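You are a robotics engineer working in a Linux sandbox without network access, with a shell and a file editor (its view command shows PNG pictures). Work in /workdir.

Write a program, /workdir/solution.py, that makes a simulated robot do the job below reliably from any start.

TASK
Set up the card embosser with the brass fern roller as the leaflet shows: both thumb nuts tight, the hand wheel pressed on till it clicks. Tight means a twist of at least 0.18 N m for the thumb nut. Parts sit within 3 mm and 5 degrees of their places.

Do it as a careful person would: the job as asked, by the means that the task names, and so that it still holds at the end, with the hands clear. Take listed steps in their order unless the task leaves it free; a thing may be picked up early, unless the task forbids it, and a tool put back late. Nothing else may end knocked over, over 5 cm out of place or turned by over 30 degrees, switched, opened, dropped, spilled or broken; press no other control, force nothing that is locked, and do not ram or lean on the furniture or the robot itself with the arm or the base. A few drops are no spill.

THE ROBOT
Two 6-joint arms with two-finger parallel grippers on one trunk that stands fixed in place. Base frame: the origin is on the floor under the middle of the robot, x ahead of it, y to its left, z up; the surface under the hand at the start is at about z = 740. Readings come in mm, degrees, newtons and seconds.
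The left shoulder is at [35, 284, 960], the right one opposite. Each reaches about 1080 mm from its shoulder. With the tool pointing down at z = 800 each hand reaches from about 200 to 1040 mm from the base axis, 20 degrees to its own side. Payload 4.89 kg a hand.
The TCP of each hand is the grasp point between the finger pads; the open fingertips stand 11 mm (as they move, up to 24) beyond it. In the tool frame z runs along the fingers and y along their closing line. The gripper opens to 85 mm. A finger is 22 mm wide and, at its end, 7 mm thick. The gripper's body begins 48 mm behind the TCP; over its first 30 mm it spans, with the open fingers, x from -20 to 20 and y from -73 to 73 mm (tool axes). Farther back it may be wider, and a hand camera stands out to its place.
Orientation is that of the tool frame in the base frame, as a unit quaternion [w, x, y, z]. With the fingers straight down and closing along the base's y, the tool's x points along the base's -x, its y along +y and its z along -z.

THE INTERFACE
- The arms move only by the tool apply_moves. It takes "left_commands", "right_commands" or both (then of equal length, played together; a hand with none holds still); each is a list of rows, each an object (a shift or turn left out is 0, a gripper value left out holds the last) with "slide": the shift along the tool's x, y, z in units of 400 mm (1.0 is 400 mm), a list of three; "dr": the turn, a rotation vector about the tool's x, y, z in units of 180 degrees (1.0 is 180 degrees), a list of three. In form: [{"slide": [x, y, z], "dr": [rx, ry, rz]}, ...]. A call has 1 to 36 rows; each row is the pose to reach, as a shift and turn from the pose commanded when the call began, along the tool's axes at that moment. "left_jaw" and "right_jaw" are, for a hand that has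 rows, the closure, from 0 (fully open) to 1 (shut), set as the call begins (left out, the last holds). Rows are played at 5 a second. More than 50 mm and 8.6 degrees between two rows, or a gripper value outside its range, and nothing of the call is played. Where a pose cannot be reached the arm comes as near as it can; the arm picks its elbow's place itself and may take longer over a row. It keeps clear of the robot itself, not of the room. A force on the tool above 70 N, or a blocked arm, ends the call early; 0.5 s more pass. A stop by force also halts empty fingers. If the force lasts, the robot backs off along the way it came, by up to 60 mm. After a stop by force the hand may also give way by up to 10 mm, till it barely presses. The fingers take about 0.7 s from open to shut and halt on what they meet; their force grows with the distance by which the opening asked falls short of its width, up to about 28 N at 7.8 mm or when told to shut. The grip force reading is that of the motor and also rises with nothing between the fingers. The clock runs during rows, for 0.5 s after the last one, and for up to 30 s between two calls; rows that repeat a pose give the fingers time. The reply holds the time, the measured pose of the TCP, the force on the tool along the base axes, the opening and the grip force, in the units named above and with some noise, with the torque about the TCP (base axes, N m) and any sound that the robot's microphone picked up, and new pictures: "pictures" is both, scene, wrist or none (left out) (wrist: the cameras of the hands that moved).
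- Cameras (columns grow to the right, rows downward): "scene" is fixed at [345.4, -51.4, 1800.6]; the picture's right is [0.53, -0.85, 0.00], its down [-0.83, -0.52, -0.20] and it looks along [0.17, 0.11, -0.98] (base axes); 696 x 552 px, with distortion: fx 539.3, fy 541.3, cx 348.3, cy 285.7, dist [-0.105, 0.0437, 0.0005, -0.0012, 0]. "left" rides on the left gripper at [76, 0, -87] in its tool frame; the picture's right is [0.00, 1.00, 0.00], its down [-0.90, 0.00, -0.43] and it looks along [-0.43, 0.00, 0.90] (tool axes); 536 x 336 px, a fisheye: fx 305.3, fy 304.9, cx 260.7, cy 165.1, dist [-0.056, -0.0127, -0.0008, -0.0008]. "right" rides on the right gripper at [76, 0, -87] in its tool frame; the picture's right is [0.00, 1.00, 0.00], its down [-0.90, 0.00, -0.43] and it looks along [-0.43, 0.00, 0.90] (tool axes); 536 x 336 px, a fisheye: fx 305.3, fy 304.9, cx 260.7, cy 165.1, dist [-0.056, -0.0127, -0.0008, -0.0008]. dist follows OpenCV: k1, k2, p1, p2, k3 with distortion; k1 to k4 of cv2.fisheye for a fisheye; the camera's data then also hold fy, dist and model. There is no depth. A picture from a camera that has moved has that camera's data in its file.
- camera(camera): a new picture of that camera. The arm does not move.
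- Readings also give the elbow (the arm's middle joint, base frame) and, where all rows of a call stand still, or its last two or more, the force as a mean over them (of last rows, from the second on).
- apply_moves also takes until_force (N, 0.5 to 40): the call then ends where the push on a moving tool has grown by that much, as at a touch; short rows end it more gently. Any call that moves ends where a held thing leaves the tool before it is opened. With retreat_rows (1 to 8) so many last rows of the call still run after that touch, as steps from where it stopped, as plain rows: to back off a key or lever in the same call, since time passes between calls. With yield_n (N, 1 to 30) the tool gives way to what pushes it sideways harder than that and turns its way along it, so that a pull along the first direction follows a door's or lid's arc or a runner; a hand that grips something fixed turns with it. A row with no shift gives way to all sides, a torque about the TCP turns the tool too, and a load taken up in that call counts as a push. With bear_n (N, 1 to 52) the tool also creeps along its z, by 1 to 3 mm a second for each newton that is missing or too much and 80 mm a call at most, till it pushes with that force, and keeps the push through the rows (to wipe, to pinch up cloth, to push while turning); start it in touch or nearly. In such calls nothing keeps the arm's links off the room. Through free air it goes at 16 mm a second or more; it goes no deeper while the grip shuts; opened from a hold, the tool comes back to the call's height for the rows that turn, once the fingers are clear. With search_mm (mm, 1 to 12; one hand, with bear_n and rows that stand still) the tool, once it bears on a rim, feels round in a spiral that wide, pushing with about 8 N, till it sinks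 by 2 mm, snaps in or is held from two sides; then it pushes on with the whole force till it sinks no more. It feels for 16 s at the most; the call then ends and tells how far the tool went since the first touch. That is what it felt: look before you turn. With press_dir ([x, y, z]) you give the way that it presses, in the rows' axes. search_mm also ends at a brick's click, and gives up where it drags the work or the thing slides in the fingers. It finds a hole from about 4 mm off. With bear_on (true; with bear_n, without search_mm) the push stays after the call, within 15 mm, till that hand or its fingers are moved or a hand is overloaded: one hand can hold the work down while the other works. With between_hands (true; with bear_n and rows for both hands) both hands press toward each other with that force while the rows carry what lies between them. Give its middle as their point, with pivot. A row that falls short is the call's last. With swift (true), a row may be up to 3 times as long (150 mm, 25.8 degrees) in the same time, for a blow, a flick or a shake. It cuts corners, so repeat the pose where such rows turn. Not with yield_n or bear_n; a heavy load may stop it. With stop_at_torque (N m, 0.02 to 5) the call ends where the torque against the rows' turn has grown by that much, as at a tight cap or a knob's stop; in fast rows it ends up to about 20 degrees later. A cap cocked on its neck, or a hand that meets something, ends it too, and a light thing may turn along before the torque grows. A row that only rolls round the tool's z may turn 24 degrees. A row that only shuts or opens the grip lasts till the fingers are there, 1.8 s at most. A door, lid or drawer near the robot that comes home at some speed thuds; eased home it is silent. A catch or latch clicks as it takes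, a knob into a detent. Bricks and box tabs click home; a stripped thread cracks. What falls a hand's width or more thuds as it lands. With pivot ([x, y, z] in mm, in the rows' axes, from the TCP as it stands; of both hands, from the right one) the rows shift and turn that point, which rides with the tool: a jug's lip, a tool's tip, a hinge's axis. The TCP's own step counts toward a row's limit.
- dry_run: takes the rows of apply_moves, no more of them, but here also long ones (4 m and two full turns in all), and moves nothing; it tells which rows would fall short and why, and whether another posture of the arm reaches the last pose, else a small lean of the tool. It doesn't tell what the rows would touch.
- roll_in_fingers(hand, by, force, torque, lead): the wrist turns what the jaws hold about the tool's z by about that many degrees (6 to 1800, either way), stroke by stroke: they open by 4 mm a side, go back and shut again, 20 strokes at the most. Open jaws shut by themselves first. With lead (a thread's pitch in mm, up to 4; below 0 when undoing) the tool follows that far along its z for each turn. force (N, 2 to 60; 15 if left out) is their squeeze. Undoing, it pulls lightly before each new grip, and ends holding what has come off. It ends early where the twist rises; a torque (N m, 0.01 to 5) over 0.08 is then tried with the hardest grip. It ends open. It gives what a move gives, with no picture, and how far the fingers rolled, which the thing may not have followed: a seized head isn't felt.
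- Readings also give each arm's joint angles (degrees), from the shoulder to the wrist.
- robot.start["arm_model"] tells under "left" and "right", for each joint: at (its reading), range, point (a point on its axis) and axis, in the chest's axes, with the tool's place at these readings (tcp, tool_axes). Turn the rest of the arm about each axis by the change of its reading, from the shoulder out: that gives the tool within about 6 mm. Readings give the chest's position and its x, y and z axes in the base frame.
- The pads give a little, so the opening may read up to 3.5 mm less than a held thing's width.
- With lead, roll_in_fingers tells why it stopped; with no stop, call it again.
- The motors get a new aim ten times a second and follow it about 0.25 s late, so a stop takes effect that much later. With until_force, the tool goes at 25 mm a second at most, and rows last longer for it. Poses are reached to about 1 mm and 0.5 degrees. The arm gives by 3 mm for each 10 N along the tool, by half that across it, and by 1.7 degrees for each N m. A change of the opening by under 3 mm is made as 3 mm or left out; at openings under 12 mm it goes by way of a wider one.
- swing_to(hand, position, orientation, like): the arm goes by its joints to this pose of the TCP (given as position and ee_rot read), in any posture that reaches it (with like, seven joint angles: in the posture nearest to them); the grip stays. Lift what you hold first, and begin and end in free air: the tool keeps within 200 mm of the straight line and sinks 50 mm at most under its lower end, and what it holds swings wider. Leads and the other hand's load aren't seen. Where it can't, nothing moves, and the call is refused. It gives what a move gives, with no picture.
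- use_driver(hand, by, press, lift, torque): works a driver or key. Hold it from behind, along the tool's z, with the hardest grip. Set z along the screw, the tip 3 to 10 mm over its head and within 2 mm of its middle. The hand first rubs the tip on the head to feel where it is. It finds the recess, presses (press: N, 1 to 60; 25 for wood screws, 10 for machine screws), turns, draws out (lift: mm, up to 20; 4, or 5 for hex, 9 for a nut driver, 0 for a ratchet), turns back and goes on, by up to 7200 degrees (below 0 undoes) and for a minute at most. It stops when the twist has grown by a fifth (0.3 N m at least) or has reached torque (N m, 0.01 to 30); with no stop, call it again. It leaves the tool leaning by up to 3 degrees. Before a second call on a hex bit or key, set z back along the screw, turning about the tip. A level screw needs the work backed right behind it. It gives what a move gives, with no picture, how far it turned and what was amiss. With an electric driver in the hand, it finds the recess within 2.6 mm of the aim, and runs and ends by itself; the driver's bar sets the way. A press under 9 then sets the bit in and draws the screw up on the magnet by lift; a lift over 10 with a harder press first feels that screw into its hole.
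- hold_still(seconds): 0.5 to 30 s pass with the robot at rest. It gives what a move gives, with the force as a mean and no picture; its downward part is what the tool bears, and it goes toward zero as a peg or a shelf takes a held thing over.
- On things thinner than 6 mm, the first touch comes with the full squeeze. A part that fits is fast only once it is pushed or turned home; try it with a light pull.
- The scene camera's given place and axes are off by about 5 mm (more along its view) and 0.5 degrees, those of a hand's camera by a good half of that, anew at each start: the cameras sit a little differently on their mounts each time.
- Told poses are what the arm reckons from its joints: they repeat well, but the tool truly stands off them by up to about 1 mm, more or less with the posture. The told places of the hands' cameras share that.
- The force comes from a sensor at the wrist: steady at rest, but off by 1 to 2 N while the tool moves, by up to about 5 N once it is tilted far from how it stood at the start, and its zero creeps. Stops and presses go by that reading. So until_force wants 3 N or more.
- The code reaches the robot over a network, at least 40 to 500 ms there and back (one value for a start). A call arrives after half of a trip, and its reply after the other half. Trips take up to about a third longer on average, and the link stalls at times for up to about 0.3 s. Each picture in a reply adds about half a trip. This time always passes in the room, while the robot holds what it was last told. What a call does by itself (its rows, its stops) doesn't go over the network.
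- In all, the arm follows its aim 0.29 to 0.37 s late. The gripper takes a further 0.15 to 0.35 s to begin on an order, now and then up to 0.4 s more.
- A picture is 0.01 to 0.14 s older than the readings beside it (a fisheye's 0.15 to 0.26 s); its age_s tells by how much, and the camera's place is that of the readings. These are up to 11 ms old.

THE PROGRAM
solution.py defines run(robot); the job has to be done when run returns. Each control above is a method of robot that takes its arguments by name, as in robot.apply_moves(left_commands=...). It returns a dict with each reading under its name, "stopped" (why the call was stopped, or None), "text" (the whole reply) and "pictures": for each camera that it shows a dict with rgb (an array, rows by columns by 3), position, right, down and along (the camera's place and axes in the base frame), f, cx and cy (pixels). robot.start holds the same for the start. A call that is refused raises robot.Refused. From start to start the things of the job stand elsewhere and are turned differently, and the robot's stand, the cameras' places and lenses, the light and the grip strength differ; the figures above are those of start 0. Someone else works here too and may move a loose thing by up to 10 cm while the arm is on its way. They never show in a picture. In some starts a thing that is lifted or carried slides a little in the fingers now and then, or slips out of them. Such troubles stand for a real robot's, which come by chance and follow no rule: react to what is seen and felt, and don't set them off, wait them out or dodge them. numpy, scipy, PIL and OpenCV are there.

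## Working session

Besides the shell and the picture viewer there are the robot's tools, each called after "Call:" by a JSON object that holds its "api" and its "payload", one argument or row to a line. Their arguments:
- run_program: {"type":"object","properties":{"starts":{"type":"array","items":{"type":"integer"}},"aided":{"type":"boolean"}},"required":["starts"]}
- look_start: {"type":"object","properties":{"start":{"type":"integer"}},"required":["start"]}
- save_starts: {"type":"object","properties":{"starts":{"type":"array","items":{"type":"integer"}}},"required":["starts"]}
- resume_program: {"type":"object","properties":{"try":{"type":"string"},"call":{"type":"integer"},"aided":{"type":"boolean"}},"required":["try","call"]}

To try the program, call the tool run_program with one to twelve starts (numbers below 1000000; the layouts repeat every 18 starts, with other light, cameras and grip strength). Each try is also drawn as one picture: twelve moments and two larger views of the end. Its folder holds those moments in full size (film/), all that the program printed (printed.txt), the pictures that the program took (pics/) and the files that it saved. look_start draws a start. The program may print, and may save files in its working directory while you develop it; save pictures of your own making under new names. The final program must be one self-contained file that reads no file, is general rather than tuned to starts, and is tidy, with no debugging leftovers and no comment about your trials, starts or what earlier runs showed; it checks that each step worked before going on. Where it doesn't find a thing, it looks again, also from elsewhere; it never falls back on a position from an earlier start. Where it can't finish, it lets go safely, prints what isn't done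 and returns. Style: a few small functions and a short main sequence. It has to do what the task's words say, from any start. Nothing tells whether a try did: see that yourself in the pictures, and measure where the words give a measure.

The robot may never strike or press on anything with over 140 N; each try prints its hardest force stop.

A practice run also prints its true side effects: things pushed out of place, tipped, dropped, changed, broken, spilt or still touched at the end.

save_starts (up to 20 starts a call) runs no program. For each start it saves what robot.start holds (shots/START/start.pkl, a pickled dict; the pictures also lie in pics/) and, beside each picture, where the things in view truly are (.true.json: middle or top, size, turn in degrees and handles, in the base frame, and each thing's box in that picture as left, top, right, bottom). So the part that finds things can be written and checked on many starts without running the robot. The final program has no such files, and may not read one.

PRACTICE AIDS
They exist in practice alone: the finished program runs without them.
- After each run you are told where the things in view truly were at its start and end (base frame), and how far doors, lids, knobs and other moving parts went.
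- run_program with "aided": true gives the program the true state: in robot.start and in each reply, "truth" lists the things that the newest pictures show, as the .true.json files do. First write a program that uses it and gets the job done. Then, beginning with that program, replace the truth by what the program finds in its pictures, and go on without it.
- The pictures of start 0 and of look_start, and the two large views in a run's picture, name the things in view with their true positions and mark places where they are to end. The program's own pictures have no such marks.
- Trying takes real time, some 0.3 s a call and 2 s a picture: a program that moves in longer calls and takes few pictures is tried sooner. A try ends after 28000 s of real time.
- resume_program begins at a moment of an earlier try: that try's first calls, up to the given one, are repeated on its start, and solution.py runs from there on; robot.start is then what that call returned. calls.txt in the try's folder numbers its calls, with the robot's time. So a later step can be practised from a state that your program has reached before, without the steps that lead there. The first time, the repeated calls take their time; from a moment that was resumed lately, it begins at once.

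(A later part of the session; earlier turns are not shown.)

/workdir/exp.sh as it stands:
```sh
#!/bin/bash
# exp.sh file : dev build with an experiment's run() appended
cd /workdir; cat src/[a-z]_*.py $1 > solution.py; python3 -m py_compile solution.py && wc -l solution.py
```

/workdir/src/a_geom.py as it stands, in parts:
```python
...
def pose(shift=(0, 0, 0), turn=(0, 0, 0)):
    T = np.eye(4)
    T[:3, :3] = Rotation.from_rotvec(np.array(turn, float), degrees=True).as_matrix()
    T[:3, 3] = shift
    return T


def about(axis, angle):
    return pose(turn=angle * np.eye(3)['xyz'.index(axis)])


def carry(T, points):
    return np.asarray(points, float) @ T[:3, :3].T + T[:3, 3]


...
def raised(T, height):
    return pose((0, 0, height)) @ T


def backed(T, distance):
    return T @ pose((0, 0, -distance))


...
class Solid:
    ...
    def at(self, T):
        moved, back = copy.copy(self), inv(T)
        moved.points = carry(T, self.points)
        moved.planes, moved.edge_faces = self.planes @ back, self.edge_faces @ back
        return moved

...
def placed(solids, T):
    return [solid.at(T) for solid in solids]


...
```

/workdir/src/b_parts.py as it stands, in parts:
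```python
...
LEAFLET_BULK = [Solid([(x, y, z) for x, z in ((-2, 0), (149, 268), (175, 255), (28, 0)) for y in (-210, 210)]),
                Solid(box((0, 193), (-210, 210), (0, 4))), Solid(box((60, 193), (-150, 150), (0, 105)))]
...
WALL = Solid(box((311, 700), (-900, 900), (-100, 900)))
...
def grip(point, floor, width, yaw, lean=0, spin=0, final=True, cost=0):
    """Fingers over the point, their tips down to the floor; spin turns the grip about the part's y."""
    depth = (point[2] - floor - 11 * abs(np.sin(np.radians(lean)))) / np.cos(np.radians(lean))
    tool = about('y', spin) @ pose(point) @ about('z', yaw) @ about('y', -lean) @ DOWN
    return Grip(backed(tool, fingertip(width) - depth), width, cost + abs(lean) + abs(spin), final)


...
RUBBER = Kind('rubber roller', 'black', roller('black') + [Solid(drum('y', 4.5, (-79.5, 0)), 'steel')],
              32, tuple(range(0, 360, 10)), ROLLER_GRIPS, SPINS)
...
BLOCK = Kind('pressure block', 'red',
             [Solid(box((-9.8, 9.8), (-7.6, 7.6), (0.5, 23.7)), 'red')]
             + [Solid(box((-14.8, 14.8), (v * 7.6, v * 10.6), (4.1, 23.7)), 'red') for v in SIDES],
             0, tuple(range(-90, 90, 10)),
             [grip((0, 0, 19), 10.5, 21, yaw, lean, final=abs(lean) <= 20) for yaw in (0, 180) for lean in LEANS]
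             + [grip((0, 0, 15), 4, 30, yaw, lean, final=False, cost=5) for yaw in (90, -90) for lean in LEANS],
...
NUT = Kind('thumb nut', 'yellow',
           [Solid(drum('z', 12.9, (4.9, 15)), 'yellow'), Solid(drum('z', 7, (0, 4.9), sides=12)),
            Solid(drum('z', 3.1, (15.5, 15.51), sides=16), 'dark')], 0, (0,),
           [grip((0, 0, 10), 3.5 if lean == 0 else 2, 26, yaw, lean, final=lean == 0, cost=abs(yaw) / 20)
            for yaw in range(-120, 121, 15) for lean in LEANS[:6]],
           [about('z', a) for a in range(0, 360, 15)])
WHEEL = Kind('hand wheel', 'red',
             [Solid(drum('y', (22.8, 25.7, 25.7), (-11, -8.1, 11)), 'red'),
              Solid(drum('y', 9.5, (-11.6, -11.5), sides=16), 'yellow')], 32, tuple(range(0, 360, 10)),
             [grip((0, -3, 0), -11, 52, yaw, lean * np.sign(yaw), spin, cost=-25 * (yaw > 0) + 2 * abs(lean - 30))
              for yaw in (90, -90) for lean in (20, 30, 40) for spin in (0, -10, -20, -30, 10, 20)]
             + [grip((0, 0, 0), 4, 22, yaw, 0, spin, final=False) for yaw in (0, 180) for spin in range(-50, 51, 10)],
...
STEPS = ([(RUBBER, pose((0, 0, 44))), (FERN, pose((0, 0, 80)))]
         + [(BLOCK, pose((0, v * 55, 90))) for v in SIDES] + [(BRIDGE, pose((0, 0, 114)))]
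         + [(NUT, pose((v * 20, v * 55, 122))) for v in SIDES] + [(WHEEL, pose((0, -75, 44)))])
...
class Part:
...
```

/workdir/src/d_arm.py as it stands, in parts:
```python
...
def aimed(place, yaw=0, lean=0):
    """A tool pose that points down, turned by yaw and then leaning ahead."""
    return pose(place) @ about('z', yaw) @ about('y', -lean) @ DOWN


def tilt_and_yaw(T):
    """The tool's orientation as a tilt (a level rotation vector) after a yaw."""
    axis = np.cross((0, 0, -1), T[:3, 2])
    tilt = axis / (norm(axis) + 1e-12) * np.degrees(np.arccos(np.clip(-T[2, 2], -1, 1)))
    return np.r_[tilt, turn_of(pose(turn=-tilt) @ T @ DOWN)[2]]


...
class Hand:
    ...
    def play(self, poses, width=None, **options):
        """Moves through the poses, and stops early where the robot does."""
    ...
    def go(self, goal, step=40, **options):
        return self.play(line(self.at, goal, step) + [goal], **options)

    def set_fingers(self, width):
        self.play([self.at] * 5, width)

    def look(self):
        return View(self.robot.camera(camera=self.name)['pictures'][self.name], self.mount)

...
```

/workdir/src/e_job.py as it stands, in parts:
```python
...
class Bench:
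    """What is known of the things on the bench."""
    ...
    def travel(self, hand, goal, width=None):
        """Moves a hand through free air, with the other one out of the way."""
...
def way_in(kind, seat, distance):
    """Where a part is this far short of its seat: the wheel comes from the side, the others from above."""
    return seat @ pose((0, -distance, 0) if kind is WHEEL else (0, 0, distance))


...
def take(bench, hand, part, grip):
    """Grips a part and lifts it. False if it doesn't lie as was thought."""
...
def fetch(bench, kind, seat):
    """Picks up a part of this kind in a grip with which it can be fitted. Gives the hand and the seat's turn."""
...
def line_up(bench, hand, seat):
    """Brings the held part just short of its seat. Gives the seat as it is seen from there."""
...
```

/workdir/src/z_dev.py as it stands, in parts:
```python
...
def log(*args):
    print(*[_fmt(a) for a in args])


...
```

```bash
cd /workdir; cat > dev/exp1.py <<'E'

def run(robot):
    bench = Bench(robot)
    def truth(hand, name, near):
        things = robot.camera(camera=hand.name)['truth']
        things = things['things'] if isinstance(things, dict) else things
        return min([t for t in things if t['name'] == name], key=lambda t: norm(np.subtract(t['centre'][:2], near[:2])))
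    for name, kind, which, reps in (('pressure block', BLOCK, 1, 4), ('thumb nut', NUT, 1, 6), ('rubber roller', RUBBER, 0, 3)):
        hand = bench.hands[which]
        hand.go(aimed((560, 300 * hand.side, 1050)))
        near = (560, -330) if which else (560, 330)
        for rep in range(reps):
            t = truth(hand, name, near)
            c = near = t['centre']
            yaw = {BLOCK: (t['yaw'] + 180) % 180 - 90, NUT: 0, RUBBER: t['yaw']}[kind]
            if kind is RUBBER: c = carry(pose(c, (0, 0, yaw)), (0, 8.5, 0))
            if t['tilt'] not in (0, 90 * (kind is RUBBER), 180):
                log('tipped', t); break
            part = Part(kind, pose((c[0], c[1], 740.5 + kind.rest), (0, 0, yaw)))
            g = [g for g in kind.grips if g.cost == 0][0]
            tool = part.at @ g.tool
            hand.go(backed(tool, 70), width=g.width + 16)
            hand.go(tool, step=15)
            hand.set_fingers(0)
            top = raised(hand.at, 40)
            r = hand.go(top, step=10)
            offs = []
            for k in range(3):
                if r['stopped']: break
                offs.append(np.subtract(truth(hand, name, near)['centre'], hand.at[:3, 3]).round(1))
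                way = [pose((0, 0, 0)), pose((0, 15, 0)), pose((0, 15, 35)), pose((0, 0, 35))]
                r = hand.play([w @ top for w in way * 3] + [top, top])
            t = truth(hand, name, near)
            log(name, rep, r['clock'], 'DROP' if r['stopped'] else 'ok', offs, np.subtract(t['centre'], hand.at[:3, 3]), t['tilt'], hand.width)
            if not r['stopped']:
                hand.go(tool, step=10, until_force=5)
            hand.set_fingers(g.width + 16)
            hand.go(backed(tool, 110))
        hand.go(hand.home)
E
./exp.sh dev/exp1.py
```

```text
988 solution.py
```

Call:
{"api": "run_program", "payload": {
  "starts": [0,1,7,19],
  "aided": true
}}

```text
start 0: the program ran to its end; ended at 300 s after 176 calls; force stops 0; side effects: none; picture: runs/012_start0/film.png
truly, at the start (base frame, mm): rubber roller middle [578.0, 313.0, 772.0], turned 31.0 degrees; fern roller middle [635.0, 357.0, 772.0], turned 31.0 degrees; pressure block middle [580.0, -271.0, 752.0], turned -101.0 degrees; pressure block middle [823.0, -256.0, 752.0], turned 67.0 degrees; bridge plate middle [568.0, 70.0, 755.0], turned 99.0 degrees; thumb nut middle [667.0, -181.0, 747.0], turned 134.0 degrees; thumb nut middle [562.0, -161.0, 747.0], turned 81.0 degrees; hand wheel middle [833.0, -182.0, 772.0], turned -142.0 degrees; roller cradle middle [636.0, 357.0, 757.0], turned -59.0 degrees; ribbed roller middle [697.0, 394.0, 772.0], turned 31.0 degrees; embosser leaflet middle [873.0, 87.0, 873.0], turned -90.0 degrees
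truly, at the end (base frame, mm): rubber roller middle [579.0, 313.0, 772.0], turned 31.0 degrees; fern roller middle [635.0, 357.0, 772.0], turned 31.0 degrees; pressure block middle [580.0, -270.0, 752.0], turned -101.0 degrees; pressure block middle [823.0, -256.0, 752.0], turned 67.0 degrees; bridge plate middle [568.0, 70.0, 755.0], turned 99.0 degrees; thumb nut middle [667.0, -181.0, 747.0], turned 134.0 degrees; thumb nut middle [564.0, -101.0, 747.0], turned 68.0 degrees; hand wheel middle [833.0, -182.0, 772.0], turned -142.0 degrees; yellow t-shirt middle [583.0, -646.0, 762.0], its own corners (two of the hem, then the upper outer ends) [[564.0, -698.0, 743.0], [582.0, -639.0, 742.0], [650.0, -667.0, 741.0], [471.0, -596.0, 741.0]], the middle of its top edge [591.0, -589.0, 742.0], 22% lying open; roller cradle middle [636.0, 357.0, 757.0], turned -59.0 degrees; gift tray middle [555.0, 670.0, 760.0], turned -90.0 degrees; ribbed roller middle [697.0, 394.0, 772.0], turned 31.0 degrees
   stopped: stopped in row 8 (right hand): the held thing left the tool; the commanded pose is now the measured one
pressure block 0 20.30 DROP ([0.50 0.40 -23.50], [0.50 -0.10 -23.50], [0.80 0.20 -23.10]) [0.20 -13.20 -96.70] 0 0.00
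pressure block 1 43.10 ok ([0.10 0.20 -23.80], [-0.20 -0.20 -23.30], [-0.50 0.20 -23.90]) [-0.10 -0.60 -23.20] 0 21.60
pressure block 2 68.90 ok ([0.00 -0.30 -24.20], [-0.20 0.10 -24.10], [-0.30 0.00 -24.00]) [-0.30 -0.10 -24.00] 0 21.20
pressure block 3 94.80 ok ([0.20 -0.70 -24.20], [-0.10 0.40 -24.10], [-0.10 -0.20 -24.20]) [0.10 -0.20 -24.00] 0 21.20
   stopped: stopped in row 13 (right hand): the held thing left the tool; the commanded pose is now the measured one
thumb nut 0 125.80 DROP ([-0.10 0.30 -21.00], [-0.60 0.50 -20.50], [-0.70 -0.40 -21.00]) [0.00 9.10 -93.20] 0 0.00
   stopped: stopped in row 9 (right hand): the held thing left the tool; the commanded pose is now the measured one
thumb nut 1 140.80 DROP ([0.40 0.30 -21.30]) [0.20 14.20 -78.40] 0 0.00
   stopped: stopped in row 13 (right hand): the held thing left the tool; the commanded pose is now the measured one
thumb nut 2 156.20 DROP ([-0.30 -0.20 -20.40]) [0.90 14.00 -69.10] 0 0.00
   stopped: stopped in row 6 (right hand): the held thing left the tool; the commanded pose is now the measured one
thumb nut 3 167.80 DROP () [0.20 7.30 -60.60] 0 0.00
   stopped: stopped in row 14 (right hand): the held thing left the tool; the commanded pose is now the measured one
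thumb nut 4 183.50 DROP ([-0.90 -0.40 -19.90]) [-1.70 -0.20 -60.20] 0 0.00
   stopped: stopped in row 13 (right hand): the held thing left the tool; the commanded pose is now the measured one
thumb nut 5 206.20 DROP ([-0.20 -0.10 -20.40], [-0.20 0.10 -20.70], [-0.10 -0.10 -20.60]) [0.70 12.00 -85.80] 0 0.00
rubber roller 0 237.30 ok ([4.10 -7.30 -15.20], [3.80 -7.20 -15.50], [4.10 -7.10 -15.20]) [3.80 -6.70 -15.40] 90 35.60
rubber roller 1 263.10 ok ([4.30 -6.60 -14.70], [4.20 -7.20 -15.20], [3.70 -7.00 -15.30]) [3.80 -7.00 -14.90] 90 35.60
rubber roller 2 288.80 ok ([4.70 -7.30 -14.90], [4.90 -6.80 -14.70], [4.50 -8.00 -15.40]) [4.50 -7.90 -14.90] 90 35.60

start 1: the program ran to its end; ended at 330 s after 190 calls; force stops 0; side effects: none; picture: runs/012_start1/film.png
truly, at the start (base frame, mm): rubber roller middle [593.0, 364.0, 772.0], turned 5.0 degrees; fern roller middle [664.0, 378.0, 772.0], turned 5.0 degrees; pressure block middle [598.0, 72.0, 752.0], turned -75.0 degrees; pressure block middle [768.0, -104.0, 752.0], turned 53.0 degrees; bridge plate middle [674.0, -153.0, 755.0], turned 82.0 degrees; thumb nut middle [610.0, -22.0, 747.0], turned 121.0 degrees; thumb nut middle [604.0, -324.0, 747.0], turned -116.0 degrees; hand wheel middle [846.0, -271.0, 772.0], turned 141.0 degrees; chock block middle [845.0, -270.0, 746.0], turned -129.0 degrees; roller cradle middle [665.0, 378.0, 757.0], turned -85.0 degrees
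truly, at the end (base frame, mm): rubber roller middle [593.0, 366.0, 772.0], turned 4.0 degrees; fern roller middle [664.0, 378.0, 772.0], turned 5.0 degrees; pressure block middle [598.0, 72.0, 752.0], turned -75.0 degrees; pressure block middle [767.0, -98.0, 752.0], turned 53.0 degrees; bridge plate middle [674.0, -153.0, 755.0], turned 82.0 degrees; thumb nut middle [610.0, -22.0, 747.0], turned 121.0 degrees; thumb nut middle [604.0, -319.0, 747.0], turned -114.0 degrees; hand wheel middle [846.0, -271.0, 772.0], turned 141.0 degrees; yellow t-shirt middle [633.0, -646.0, 762.0], its own corners (two of the hem, then the upper outer ends) [[614.0, -698.0, 743.0], [632.0, -639.0, 742.0], [700.0, -667.0, 741.0], [521.0, -596.0, 741.0]], the middle of its top edge [641.0, -589.0, 742.0], 22% lying open; roller cradle middle [664.0, 378.0, 757.0], turned -85.0 degrees; gift tray middle [605.0, 670.0, 760.0], turned -90.0 degrees; ribbed roller middle [735.0, 384.0, 772.0], turned 5.0 degrees
pressure block 0 22.20 ok ([-0.30 0.10 -23.90], [0.20 0.40 -24.30], [-0.70 0.20 -24.20]) [-0.70 1.00 -23.60] 0 21.10
pressure block 1 48.00 ok ([-0.50 0.60 -23.50], [-0.20 0.00 -23.00], [-0.50 0.40 -23.50]) [-0.20 1.10 -23.60] 0 21.10
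   stopped: stopped in row 12 (right hand): the held thing left the tool; the commanded pose is now the measured one
pressure block 2 69.00 DROP ([0.10 0.70 -24.00], [-0.40 0.40 -24.30]) [1.40 1.20 -97.90] 0 0.00
pressure block 3 92.10 ok ([0.20 0.70 -25.00], [-0.10 0.90 -24.10], [0.60 0.40 -25.60]) [0.00 0.20 -26.00] 0 21.10
   stopped: stopped in row 6 (right hand): the force on the tool changed by as much as was asked; the commanded pose now lies on the row's line, as far along as t
thumb nut 0 124.90 ok ([-0.30 0.80 -21.30], [-0.80 0.40 -21.00], [-0.70 0.10 -20.70]) [-0.90 0.20 -21.20] 0 24.10
thumb nut 1 150.70 ok ([0.10 0.40 -21.10], [0.40 -0.30 -20.60], [0.00 0.20 -21.50]) [0.60 0.50 -20.80] 1 24.10
thumb nut 2 176.10 ok ([-0.10 -0.30 -21.30], [0.30 0.10 -21.20], [0.70 0.10 -21.00]) [0.80 0.60 -21.80] 1 24.10
   stopped: stopped in row 6 (right hand): the force on the tool changed by as much as was asked; the commanded pose now lies on the row's line, as far along as t
thumb nut 3 201.70 ok ([-0.30 -0.20 -20.10], [0.10 0.60 -20.60], [0.10 -0.10 -20.40]) [0.30 0.30 -20.30] 1 24.10
   stopped: stopped in row 11 (right hand): the held thing left the tool; the commanded pose is now the measured one
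thumb nut 4 226.90 DROP ([0.00 0.40 -21.20], [0.30 -0.10 -21.10], [0.20 0.20 -21.00]) [-0.30 -14.20 -89.40] 0 0.00
   stopped: stopped in row 6 (right hand): the held thing left the tool; the commanded pose is now the measured one
thumb nut 5 238.10 DROP () [0.80 2.00 -61.30] 0 0.00
rubber roller 0 267.90 ok ([0.00 -8.10 -14.30], [0.50 -8.40 -15.20], [0.50 -8.60 -15.20]) [0.60 -7.80 -15.10] 90 36.00
rubber roller 1 293.70 ok ([0.50 -7.90 -14.40], [0.40 -8.40 -13.90], [-0.20 -7.90 -14.00]) [0.40 -7.40 -14.20] 90 35.70
rubber roller 2 319.40 ok ([0.30 -8.80 -15.70], [0.10 -8.30 -15.80], [0.20 -8.40 -15.80]) [0.20 -8.70 -15.20] 90 36.00
   stopped: stopped in row 6 (left hand): the force on the tool changed by as much as was asked; the commanded pose now lies on the row's line, as far along as th

start 7: the program ran to its end; ended at 296 s after 172 calls; force stops 0; side effects: none; picture: runs/012_start7/film.png
truly, at the start (base frame, mm): rubber roller middle [546.0, 323.0, 772.0], turned -7.0 degrees; fern roller middle [619.0, 322.0, 772.0], turned -7.0 degrees; pressure block middle [617.0, -410.0, 752.0], turned -92.0 degrees; pressure block middle [709.0, -179.0, 752.0], turned 44.0 degrees; bridge plate middle [893.0, -405.0, 755.0], turned -174.0 degrees; thumb nut middle [781.0, -370.0, 747.0], turned -39.0 degrees; thumb nut middle [661.0, -277.0, 747.0], turned -147.0 degrees; hand wheel middle [939.0, -231.0, 772.0], turned 178.0 degrees
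truly, at the end (base frame, mm): rubber roller middle [547.0, 319.0, 777.0], turned -46.0 degrees; fern roller middle [619.0, 323.0, 772.0], turned -7.0 degrees; pressure block middle [616.0, -411.0, 752.0], turned -92.0 degrees; pressure block middle [709.0, -179.0, 752.0], turned 44.0 degrees; bridge plate middle [893.0, -405.0, 755.0], turned -174.0 degrees; thumb nut middle [781.0, -370.0, 747.0], turned -39.0 degrees; thumb nut middle [659.0, -282.0, 747.0], turned -158.0 degrees; hand wheel middle [939.0, -231.0, 772.0], turned 178.0 degrees; gift tray middle [555.0, 570.0, 760.0], turned -90.0 degrees; roller cradle middle [620.0, 322.0, 757.0], turned -97.0 degrees; ribbed roller middle [690.0, 314.0, 772.0], turned -7.0 degrees; yellow t-shirt middle [583.0, -746.0, 762.0], its own corners (two of the hem, then the upper outer ends) [[564.0, -798.0, 743.0], [582.0, -739.0, 742.0], [650.0, -767.0, 741.0], [471.0, -696.0, 741.0]], the middle of its top edge [591.0, -689.0, 742.0], 22% lying open; orange sock middle [544.0, 779.0, 746.0], its own corners (two of the hem, then the upper outer ends) [[442.0, 883.0, 747.0], [504.0, 726.0, 747.0], [678.0, 706.0, 748.0], [681.0, 763.0, 749.0]], the middle of its top edge [522.0, 797.0, 743.0], 100% lying open
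pressure block 0 21.10 ok ([-0.70 -0.60 -23.40], [-0.90 -0.90 -24.10], [-0.90 -0.90 -24.10]) [-1.00 -0.20 -23.50] 0 21.20
pressure block 1 46.30 ok ([-0.70 -0.40 -23.30], [-0.10 -0.70 -23.70], [0.00 -0.50 -23.50]) [0.10 -0.80 -26.80] 0 21.20
   stopped: stopped in row 6 (right hand): the force on the tool changed by as much as was asked; the commanded pose now lies on the row's line, as far along as t
pressure block 2 71.30 ok ([-1.10 -0.20 -23.70], [-0.20 -0.10 -23.20], [-0.20 -0.10 -23.20]) [-1.20 -0.40 -23.20] 0 21.20
pressure block 3 96.50 ok ([0.60 -0.40 -23.60], [-0.20 -0.70 -22.90], [0.50 0.00 -24.00]) [0.30 -0.10 -23.70] 0 21.20
thumb nut 0 127.00 ok ([0.00 -0.30 -21.40], [0.10 -0.30 -21.10], [0.10 -1.00 -21.90]) [0.00 -0.30 -21.80] 1 24.50
thumb nut 1 152.40 ok ([-0.60 -0.90 -20.60], [-0.20 -0.90 -20.90], [0.30 -1.20 -20.60]) [0.40 -0.20 -20.10] 1 23.90
thumb nut 2 177.60 ok ([0.10 0.00 -20.40], [-0.10 -0.70 -20.10], [-0.50 -1.10 -20.70]) [0.10 -0.30 -20.60] 0 23.90
thumb nut 3 203.20 ok ([-0.10 -0.30 -21.50], [0.30 -0.40 -21.00], [-0.60 -0.20 -21.40]) [0.00 -0.70 -21.60] 1 23.90
thumb nut 4 228.60 ok ([0.50 -0.70 -21.10], [0.40 -0.30 -21.40], [-0.20 -0.30 -21.20]) [-0.20 -0.70 -24.60] 0 23.90
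   stopped: stopped in row 6 (right hand): the force on the tool changed by as much as was asked; the commanded pose now lies on the row's line, as far along as t
thumb nut 5 254.00 ok ([-0.40 -0.80 -20.90], [0.10 -1.10 -20.30], [0.30 -0.60 -21.20]) [0.10 -0.80 -21.10] 0 23.90
rubber roller 0 286.30 ok ([-0.70 -8.80 -14.50], [-0.50 -8.20 -13.60], [-1.30 -11.90 -18.20]) [-1.00 -12.00 -18.10] 91 35.60
   stopped: stopped in row 4 (left hand): the force on the tool changed by as much as was asked; the commanded pose now lies on the row's line, as far along as th
tipped {'name': 'rubber roller', 'centre': [547.0, 319.0, 777.0], 'size': [36.0, 36.0, 143.0], 'yaw': -46.0, 'tilt': 86, 'foot_top_z': [752.0, 802.0]}

start 19: the program ran to its end; ended at 351 s after 201 calls; force stops 0; side effects: none; picture: runs/012_start19/film.png
truly, at the start (base frame, mm): rubber roller middle [593.0, 364.0, 772.0], turned 5.0 degrees; fern roller middle [664.0, 378.0, 772.0], turned 5.0 degrees; pressure block middle [598.0, 72.0, 752.0], turned -75.0 degrees; pressure block middle [768.0, -104.0, 752.0], turned 53.0 degrees; bridge plate middle [674.0, -153.0, 755.0], turned 82.0 degrees; thumb nut middle [610.0, -22.0, 747.0], turned 121.0 degrees; thumb nut middle [604.0, -324.0, 747.0], turned -116.0 degrees; hand wheel middle [846.0, -271.0, 772.0], turned 141.0 degrees; roller cradle middle [665.0, 378.0, 757.0], turned -85.0 degrees; ribbed roller middle [736.0, 384.0, 772.0], turned 5.0 degrees; chock block middle [845.0, -270.0, 746.0], turned -129.0 degrees
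truly, at the end (base frame, mm): rubber roller middle [595.0, 364.0, 772.0], turned 5.0 degrees; fern roller middle [664.0, 378.0, 772.0], turned 5.0 degrees; pressure block middle [598.0, 72.0, 752.0], turned -75.0 degrees; pressure block middle [767.0, -104.0, 752.0], turned 53.0 degrees; bridge plate middle [674.0, -153.0, 755.0], turned 82.0 degrees; thumb nut middle [610.0, -22.0, 747.0], turned 121.0 degrees; thumb nut middle [604.0, -328.0, 747.0], turned -113.0 degrees; hand wheel middle [846.0, -271.0, 772.0], turned 141.0 degrees; roller cradle middle [665.0, 378.0, 757.0], turned -85.0 degrees; yellow t-shirt middle [633.0, -646.0, 762.0], its own corners (two of the hem, then the upper outer ends) [[614.0, -698.0, 743.0], [632.0, -639.0, 742.0], [700.0, -667.0, 741.0], [521.0, -596.0, 741.0]], the middle of its top edge [641.0, -589.0, 742.0], 22% lying open; gift tray middle [605.0, 670.0, 760.0], turned -90.0 degrees; ribbed roller middle [736.0, 384.0, 772.0], turned 5.0 degrees
pressure block 0 22.20 ok ([-1.00 0.10 -23.80], [-1.30 0.10 -24.50], [-1.00 0.60 -24.00]) [-1.20 -0.20 -24.00] 0 21.60
pressure block 1 47.30 ok ([0.40 -1.00 -23.60], [0.00 -0.90 -23.60], [0.70 -0.90 -24.30]) [0.70 -0.80 -24.30] 0 21.60
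pressure block 2 72.80 ok ([0.00 -0.80 -24.00], [0.00 -0.60 -23.70], [0.50 -0.50 -23.90]) [0.30 0.00 -23.70] 0 21.20
pressure block 3 98.50 ok ([0.00 -0.10 -23.10], [0.20 -0.80 -23.30], [0.20 -1.00 -22.80]) [-0.20 0.00 -23.50] 0 21.20
thumb nut 0 130.60 ok ([-0.70 -0.60 -21.50], [-1.10 -0.50 -20.60], [-0.60 -0.90 -21.30]) [-0.20 -0.80 -20.90] 1 24.10
thumb nut 1 156.00 ok ([0.20 -0.20 -21.50], [0.00 -0.20 -21.70], [-0.20 -0.40 -20.90]) [-0.50 -0.70 -20.90] 0 24.10
thumb nut 2 181.60 ok ([-0.10 -0.80 -20.70], [0.20 -0.50 -20.10], [-0.20 -1.10 -20.40]) [-0.30 -0.60 -20.70] 0 24.10
thumb nut 3 206.90 ok ([0.10 -0.50 -20.60], [0.90 -0.40 -20.90], [0.50 -0.60 -21.30]) [0.40 -0.80 -20.70] 1 24.10
thumb nut 4 232.00 ok ([-1.10 -0.40 -20.40], [-1.10 -0.50 -19.90], [-1.00 -0.90 -20.20]) [-1.00 -0.20 -21.00] 1 24.10
thumb nut 5 257.80 ok ([0.30 -1.20 -20.00], [0.70 -0.30 -20.50], [0.30 -1.20 -20.20]) [0.60 -1.00 -20.00] 1 24.10
rubber roller 0 289.70 ok ([0.50 -8.90 -15.40], [0.60 -8.60 -15.30], [1.30 -8.80 -15.30]) [0.80 -8.50 -15.50] 90 35.60
   stopped: stopped in row 6 (left hand): the force on the tool changed by as much as was asked; the commanded pose now lies on the row's line, as far along as th
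rubber roller 1 315.10 ok ([0.30 -8.50 -14.20], [0.80 -8.50 -14.50], [1.20 -8.30 -14.50]) [0.50 -8.70 -14.30] 90 35.60
rubber roller 2 340.90 ok ([0.30 -8.40 -14.70], [0.80 -9.00 -14.40], [0.60 -8.50 -14.30]) [0.70 -8.90 -14.90] 90 35.60
```

```bash
cd /workdir; cat > dev/exp1.py <<'E'

def run(robot):
    bench = Bench(robot)
    def truth(hand, name, near):
        things = robot.camera(camera=hand.name)['truth']
        things = things['things'] if isinstance(things, dict) else things
        return min([t for t in things if t['name'] == name], key=lambda t: norm(np.subtract(t['centre'][:2], near[:2])))
    name, kind, hand = 'thumb nut', NUT, bench.hands[1]
    hand.go(aimed((560, 300 * hand.side, 1050)))
    near = (560, -330)
    for rep, (off, floor) in enumerate([(o, 3.5) for o in (0, 7.5, 15, 22.5, 30, 37.5, 45)] + [(None, 1.0)] * 5):
        t = truth(hand, name, near)
        c = near = t['centre']
        if off is None:
            off = best[1]
        yaw = (t['yaw'] + off) % 90 - 45
        part = Part(kind, pose((c[0], c[1], 740.5 + kind.rest), (0, 0, yaw)))
        g = grip((0, 0, 10), floor, 26, 0)
        tool = part.at @ g.tool
        hand.go(backed(tool, 70), width=g.width + 16)
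        hand.go(tool, step=15)
        hand.set_fingers(0)
        w = hand.width
        best = min(best, (w, off)) if rep else (w, off)
        top = raised(hand.at, 35)
        t0 = hand.reply['clock']
        r = hand.go(top, step=10)
        offs = []
        for k in range(3):
            if r['stopped']: break
            offs.append(np.subtract(truth(hand, name, near)['centre'], hand.at[:3, 3]).round(1)[2])
            way = [pose((0, 0, 0)), pose((0, 15, 0)), pose((0, 15, 35)), pose((0, 0, 35))]
            r = hand.play([w @ top for w in way * 3] + [top, top])
        t = truth(hand, name, near)
        log(off, floor, 'width', w, r['clock'] - t0, 'DROP' if r['stopped'] else 'ok', offs, t['tilt'], t['size'], hand.width)
        if not r['stopped']:
            hand.go(tool, step=10, until_force=5)
        hand.set_fingers(g.width + 16)
        hand.go(backed(tool, 110))
E
./exp.sh dev/exp1.py
```

```text
988 solution.py
```

Call:
{"api": "run_program", "payload": {
  "starts": [0,1],
  "aided": true
}}

```text
start 0: the program ran to its end; ended at 275 s after 165 calls; force stops 0; side effects: none; picture: runs/013_start0/film.png
truly, at the start (base frame, mm): rubber roller middle [578.0, 313.0, 772.0], turned 31.0 degrees; fern roller middle [635.0, 357.0, 772.0], turned 31.0 degrees; pressure block middle [580.0, -271.0, 752.0], turned -101.0 degrees; pressure block middle [823.0, -256.0, 752.0], turned 67.0 degrees; bridge plate middle [568.0, 70.0, 755.0], turned 99.0 degrees; thumb nut middle [667.0, -181.0, 747.0], turned 134.0 degrees; thumb nut middle [562.0, -161.0, 747.0], turned 81.0 degrees; hand wheel middle [833.0, -182.0, 772.0], turned -142.0 degrees; roller cradle middle [636.0, 357.0, 757.0], turned -59.0 degrees; ribbed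 roller middle [697.0, 394.0, 772.0], turned 31.0 degrees; embosser leaflet middle [873.0, 87.0, 873.0], turned -90.0 degrees
truly, at the end (base frame, mm): rubber roller middle [578.0, 313.0, 772.0], turned 31.0 degrees; fern roller middle [635.0, 357.0, 772.0], turned 31.0 degrees; pressure block middle [580.0, -271.0, 752.0], turned -101.0 degrees; pressure block middle [823.0, -256.0, 752.0], turned 67.0 degrees; bridge plate middle [568.0, 70.0, 755.0], turned 99.0 degrees; thumb nut middle [667.0, -181.0, 747.0], turned 134.0 degrees; thumb nut middle [564.0, -147.0, 747.0], turned 124.0 degrees; hand wheel middle [833.0, -182.0, 772.0], turned -142.0 degrees; chock block middle [832.0, -184.0, 746.0], turned -52.0 degrees; roller cradle middle [636.0, 357.0, 757.0], turned -59.0 degrees; embosser leaflet middle [873.0, 87.0, 873.0], turned -90.0 degrees; ribbed roller middle [697.0, 394.0, 772.0], turned 31.0 degrees
   stopped: stopped in row 10 (right hand): the held thing left the tool; the commanded pose is now the measured one
0 3.50 width 26.00 4.50 DROP (-21.00) 0 (26.00, 26.00, 15.00) 0.00
7.50 3.50 width 25.60 13.20 ok (-20.40, -20.20, -20.50) 1 (26.00, 26.00, 15.00) 25.60
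15 3.50 width 24.80 13.20 ok (-21.20, -20.70, -21.40) 1 (26.00, 26.00, 15.00) 24.10
   stopped: stopped in row 5 (right hand): the force on the tool changed by as much as was asked; the commanded pose now lies on the row's line, as far along as t
22.50 3.50 width 24.10 13.20 ok (-21.00, -20.50, -20.60) 0 (26.00, 26.00, 15.00) 24.10
   stopped: stopped in row 5 (right hand): the force on the tool changed by as much as was asked; the commanded pose now lies on the row's line, as far along as t
30 3.50 width 24.80 13.30 ok (-20.70, -20.40, -20.90) 1 (26.00, 26.00, 15.00) 24.80
   stopped: stopped in row 11 (right hand): the held thing left the tool; the commanded pose is now the measured one
37.50 3.50 width 25.60 8.50 DROP (-20.70, -20.40) 0 (26.00, 26.00, 15.00) 0.00
   stopped: stopped in row 12 (right hand): the held thing left the tool; the commanded pose is now the measured one
45 3.50 width 26.00 8.80 DROP (-20.50, -20.30) 0 (26.00, 26.00, 15.00) 0.00
22.50 1.00 width 24.10 13.30 ok (-19.10, -18.70, -19.20) 0 (26.00, 26.00, 15.00) 24.10
   stopped: stopped in row 7 (right hand): the held thing left the tool; the commanded pose is now the measured one
22.50 1.00 width 24.10 3.90 DROP (-17.60) 0 (26.00, 26.00, 15.00) 0.00
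22.50 1.00 width 24.10 13.20 ok (-18.10, -17.40, -17.80) 0 (26.00, 26.00, 15.00) 24.10
22.50 1.00 width 24.10 13.30 ok (-17.40, -17.50, -18.00) 0 (26.00, 26.00, 15.00) 24.10
22.50 1.00 width 24.10 13.30 ok (-18.00, -18.00, -18.20) 1 (26.00, 26.00, 15.00) 24.10

start 1: the program ran to its end; ended at 288 s after 169 calls; force stops 0; side effects: none; picture: runs/013_start1/film.png
truly, at the start (base frame, mm): rubber roller middle [593.0, 364.0, 772.0], turned 5.0 degrees; fern roller middle [664.0, 378.0, 772.0], turned 5.0 degrees; pressure block middle [598.0, 72.0, 752.0], turned -75.0 degrees; pressure block middle [768.0, -104.0, 752.0], turned 53.0 degrees; bridge plate middle [674.0, -153.0, 755.0], turned 82.0 degrees; thumb nut middle [610.0, -22.0, 747.0], turned 121.0 degrees; thumb nut middle [604.0, -324.0, 747.0], turned -116.0 degrees; hand wheel middle [846.0, -271.0, 772.0], turned 141.0 degrees; chock block middle [845.0, -270.0, 746.0], turned -129.0 degrees; roller cradle middle [665.0, 378.0, 757.0], turned -85.0 degrees
truly, at the end (base frame, mm): rubber roller middle [593.0, 364.0, 772.0], turned 5.0 degrees; fern roller middle [664.0, 378.0, 772.0], turned 5.0 degrees; pressure block middle [598.0, 72.0, 752.0], turned -75.0 degrees; pressure block middle [768.0, -104.0, 752.0], turned 53.0 degrees; bridge plate middle [674.0, -153.0, 755.0], turned 82.0 degrees; thumb nut middle [610.0, -22.0, 747.0], turned 121.0 degrees; thumb nut middle [603.0, -306.0, 747.0], turned -143.0 degrees; hand wheel middle [846.0, -271.0, 772.0], turned 141.0 degrees; chock block middle [845.0, -270.0, 746.0], turned -129.0 degrees; yellow t-shirt middle [633.0, -646.0, 762.0], its own corners (two of the hem, then the upper outer ends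) [[614.0, -698.0, 743.0], [632.0, -639.0, 742.0], [700.0, -667.0, 741.0], [521.0, -596.0, 741.0]], the middle of its top edge [641.0, -589.0, 742.0], 22% lying open; roller cradle middle [665.0, 378.0, 757.0], turned -85.0 degrees
0 3.50 width 25.80 13.20 ok (-21.90, -21.20, -21.80) 1 (26.00, 26.00, 15.00) 25.80
   stopped: stopped in row 5 (right hand): the force on the tool changed by as much as was asked; the commanded pose now lies on the row's line, as far along as t
7.50 3.50 width 25.50 13.10 ok (-21.10, -20.80, -21.30) 1 (26.00, 26.00, 15.00) 25.50
   stopped: stopped in row 5 (right hand): the force on the tool changed by as much as was asked; the commanded pose now lies on the row's line, as far along as t
15 3.50 width 24.10 13.20 ok (-20.50, -20.60, -21.20) 0 (26.00, 26.00, 15.00) 24.10
22.50 3.50 width 24.10 13.20 ok (-21.10, -20.60, -20.70) 0 (26.00, 26.00, 15.00) 24.10
   stopped: stopped in row 5 (right hand): the force on the tool changed by as much as was asked; the commanded pose now lies on the row's line, as far along as t
30 3.50 width 24.50 13.20 ok (-20.10, -20.50, -20.90) 0 (26.00, 26.00, 15.00) 24.50
   stopped: stopped in row 5 (right hand): the held thing left the tool; the commanded pose is now the measured one
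37.50 3.50 width 25.50 1.70 DROP () 0 (26.00, 26.00, 15.00) 0.00
45 3.50 width 25.80 13.20 ok (-20.30, -20.50, -21.20) 1 (26.00, 26.00, 15.00) 25.80
15 1.00 width 24.10 13.20 ok (-17.90, -17.80, -17.70) 1 (26.00, 26.00, 15.00) 24.10
15 1.00 width 24.50 13.10 ok (-18.70, -19.00, -18.30) 1 (26.00, 26.00, 15.00) 24.50
15 1.00 width 24.10 13.20 ok (-17.40, -18.10, -17.70) 0 (26.00, 26.00, 15.00) 24.10
   stopped: stopped in row 13 (right hand): the held thing left the tool; the commanded pose is now the measured one
15 1.00 width 24.10 5.30 DROP (-18.50) 0 (26.00, 26.00, 15.00) 0.00
15 1.00 width 24.10 13.10 ok (-18.00, -18.50, -18.50) 0 (26.00, 26.00, 15.00) 24.10
```

```bash
cd /workdir; cat > dev/exp1.py <<'E'

def run(robot):
    robot.start.setdefault('arm_model', {n: {'point': [[60, s * 420, 0]]} for n, s in (('left', 1), ('right', -1))})
    bench = Bench(robot)
    bench.hands[0].frame = bench.frame = pose((684.1, 75.6, 741.3))
    bench.hands[1].frame = pose((684.9, 75.3, 741.0))
    bench.hands[0].mount[:] = pose((0.5, -2.4, -5.6), (0.1, -0.1, 0))
    bench.hands[1].mount[:] = pose((0.2, 1.2, 3.8), (-0.1, 0, -0.1))
    bench.leaflet = pose((770.3, 74, 741))
    bench.fixed = [WALL.at(bench.frame)] + placed(LEAFLET_BULK, bench.leaflet)
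    bench.fitted = [Part(k, bench.frame @ s) for k, s in STEPS[:5]]
    nut, wheel = bench.loose = [Part(NUT, pose((561.8, -160.1, 740), (0, 0, 13.5))), Part(WHEEL, pose((833, -182, 772), (0, 0, 38)))]
    hand = bench.hands[0]
    hand.set_fingers(85)
    g = grip((0, 0, 10), 4.5, 24, 0)
    take(bench, hand, nut, g)
    goal = hand.frame @ STEPS[5][1] @ about('z', 90)
    bench.travel(hand, raised(goal, 12) @ inv(hand.hold))
    hand.go(raised(goal, -3) @ inv(hand.hold), step=5, until_force=5)
    def state(*a):
        r = hand.reply
        log(*a, r['clock'], (inv(goal) @ hand.at @ hand.hold)[:3, 3], tilt_and_yaw(hand.at), hand.force, hand.torque, hand.width, r['text'].split('\n')[24:])
    state('in')
    def roll(by, n=None, **o):
        n = n or int(abs(by) / 15) + 1
        T = hand.at
        hand.play([T @ about('z', by * (k + 1) / n) for k in range(n)] + [T @ about('z', by)], **o)
        state('roll', by)
        return hand.reply['stopped']
    def screw():
        for s in range(6):
            for k in range(2):
                if roll(90, bear_n=5, stop_at_torque=0.15): return
            T = hand.at
            hand.set_fingers(31)
            hand.go(raised(T, 22))
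            roll(-180)
            hand.go(T @ about('z', -180), step=8, until_force=6)
            hand.set_fingers(0)
            state('regrip')
    screw()
    for k in range(3):
        roll(4, 2)
    hand.look()
    hand.set_fingers(31)
    hand.load = None
    hand.go(raised(hand.at, 50))
    hand.look()
    bench.loose.remove(nut)
    bench.travel(hand, hand.home)
    hand = bench.hands[1]
    hand, g, turn = fetch(bench, WHEEL, STEPS[7][1])
    hand.go(pose((0, -60, 0)) @ hand.at)
    hand.go(pose((-150, 0, 0)) @ hand.at)
    goal = line_up(bench, hand, STEPS[7][1] @ turn)
    hand.go(way_in(WHEEL, goal, -3) @ inv(hand.hold), step=3, until_force=4)
    state('touch')
    for k in range(12):
        hand.go(pose((0, 1.5 + 0.15 * abs(hand.force[1]), 0)) @ hand.at)
        state('push')
        if abs(hand.force[1]) > 30: break
    hand.look()
E
./exp.sh dev/exp1.py
```

```text
1011 solution.py
```

Call:
{"api": "resume_program", "payload": {
  "try": "008_start0",
  "call": 128
}}

```text
start 0: the program ran to its end; ended at 411 s after 87 calls; force stops 0; side effects: em wheel is still touched; picture: runs/014_start0/film.png
truly, at the start (base frame, mm): rubber roller middle [578.0, 313.0, 772.0], turned 31.0 degrees; fern roller middle [635.0, 357.0, 772.0], turned 31.0 degrees; pressure block middle [580.0, -271.0, 752.0], turned -101.0 degrees; pressure block middle [823.0, -256.0, 752.0], turned 67.0 degrees; bridge plate middle [568.0, 70.0, 755.0], turned 99.0 degrees; thumb nut middle [667.0, -181.0, 747.0], turned 134.0 degrees; thumb nut middle [562.0, -161.0, 747.0], turned 81.0 degrees; hand wheel middle [833.0, -182.0, 772.0], turned -142.0 degrees; roller cradle middle [636.0, 357.0, 757.0], turned -59.0 degrees; ribbed roller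 middle [697.0, 394.0, 772.0], turned 31.0 degrees; embosser leaflet middle [873.0, 87.0, 873.0], turned -90.0 degrees
truly, at the end (base frame, mm): rubber roller middle [685.0, 67.0, 784.0], turned 0.0 degrees; fern roller middle [685.0, 75.0, 820.0], turned 0.0 degrees; pressure block middle [685.0, 20.0, 842.0], turned -90.0 degrees; bridge plate middle [685.0, 75.0, 870.0], turned 90.0 degrees; thumb nut middle [656.0, -209.0, 747.0], turned -126.0 degrees; thumb nut middle [705.0, 130.0, 872.0], turned 145.0 degrees; hand wheel middle [685.0, -2.0, 784.0], turned -180.0 degrees; embosser leaflet middle [873.0, 87.0, 873.0], turned -90.0 degrees; chock block middle [832.0, -184.0, 746.0], turned -52.0 degrees; roller cradle middle [635.0, 357.0, 757.0], turned -59.0 degrees; gift tray middle [555.0, 670.0, 760.0], turned -90.0 degrees; ribbed roller middle [697.0, 394.0, 772.0], turned 31.0 degrees
regrip 359.40 [-1.46 -0.92 0.35] [-0.08 -0.24 -0.00 89.35] [0.40 -0.20 -0.20] [0.03 -0.02 0.01] 24.10 ()
roll 4 360.80 [-1.51 -0.85 0.35] [-0.17 -0.16 -0.00 85.38] [0.50 0.40 0.20] [-0.05 0.05 0.03] 24.10 ()
roll 4 362.20 [-1.41 -0.83 0.35] [-0.17 -0.15 -0.00 81.40] [0.20 0.20 -0.10] [-0.01 0.01 0.01] 24.10 ()
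roll 4 363.60 [-1.37 -0.85 0.35] [-0.11 -0.23 -0.00 77.50] [-0.10 0.00 0.30] [0.01 -0.03 0.02] 24.10 ()
recognise hand wheel <833.0 -182.0 772.0 | 0.0 0.0 38.0> ((0.82, <833.2 -181.6 771.9 | 0.0 0.0 37.3>))
   [fit002_take] take right hand wheel 0.79 <833.2 -181.6 771.9 | 0.0 0.0 37.3> <833.0 -182.1 773.3 | 0.0 0.0 37.4> grip <-0.0 -7.5 12.4 | -116.4 116.4 20.5>
  at grasp <0.2 0.2 -0.0 | -0.2 0.4 -0.1> [0.80 -0.70 1.10]
  gripped 51.60 27.50 [0.70 -0.90 1.30]
   [fit003_check_hold]   hold 0.65 <-0.1 0.2 -0.7 | -0.0 0.0 -0.0>
   [fit004_check_hold]   hold 0.69 <0.5 -0.1 0.3 | 0.0 -0.2 -0.1>
   [fit005_line_up]   frame here 0.79 <0.0 0.0 0.1 | 0.0 0.0 0.0>
  lined up <-0.5 -19.8 -0.4 | 0.1 0.3 -0.2> [0.60 -0.50 -0.50]
   stopped: stopped in row 4 (right hand): the force on the tool changed by as much as was asked; the commanded pose now lies on the row's line, as far along as t
touch 396.10 [0.42 -14.89 -0.56] [19.38 0.49 0.00 90.00] [0.80 -0.50 0.40] [0.08 0.09 0.08] 51.60 ()
push 397.30 [0.42 -13.69 0.04] [19.38 0.49 0.00 90.00] [0.90 -0.10 -0.30] [0.07 0.08 0.07] 51.60 ()
push 398.50 [0.53 -12.29 -0.06] [19.38 0.49 0.00 90.00] [-0.10 -1.20 0.40] [0.12 0.08 0.08] 51.60 ()
push 399.70 [0.13 -9.99 0.04] [19.38 0.49 0.00 90.00] [0.80 -0.40 -0.30] [0.09 0.08 0.07] 51.60 ()
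push 400.90 [0.33 -8.69 -0.06] [19.38 0.49 0.00 90.00] [0.90 -1.10 -0.10] [0.12 0.14 0.08] 51.60 ()
push 402.10 [0.43 -7.39 0.14] [19.38 0.49 0.00 90.00] [-0.10 -1.30 0.30] [0.11 0.11 0.09] 51.60 ()
push 403.30 [0.23 -5.09 0.04] [19.38 0.49 0.00 90.00] [0.80 -0.30 -0.40] [0.05 0.06 0.08] 51.60 ()
push 404.50 [0.33 -3.59 0.14] [19.38 0.49 0.00 90.00] [0.30 -1.00 0.00] [0.12 0.10 0.08] 51.60 ()
push 405.70 [0.33 -3.17 0.15] [19.46 0.54 0.00 89.84] [-1.00 -3.90 0.50] [0.11 0.07 0.05] 51.60 ()
push 406.90 [0.55 -2.92 0.22] [19.22 0.46 0.00 89.84] [-1.40 -10.00 1.10] [0.05 0.12 0.08] 51.60 ()
push 408.00 [0.49 -2.76 0.29] [19.05 0.28 0.00 89.75] [-2.00 -16.40 1.10] [0.03 0.13 0.13] 51.60 ()
push 409.20 [0.35 -1.73 0.45] [18.73 0.45 0.00 89.75] [-5.30 -24.20 1.80] [-0.01 0.17 0.21] 51.60 ()
push 410.40 [0.46 -0.05 0.38] [18.14 0.39 0.00 89.92] [-7.00 -33.00 1.70] [-0.27 0.11 0.35] 51.60 ()
```

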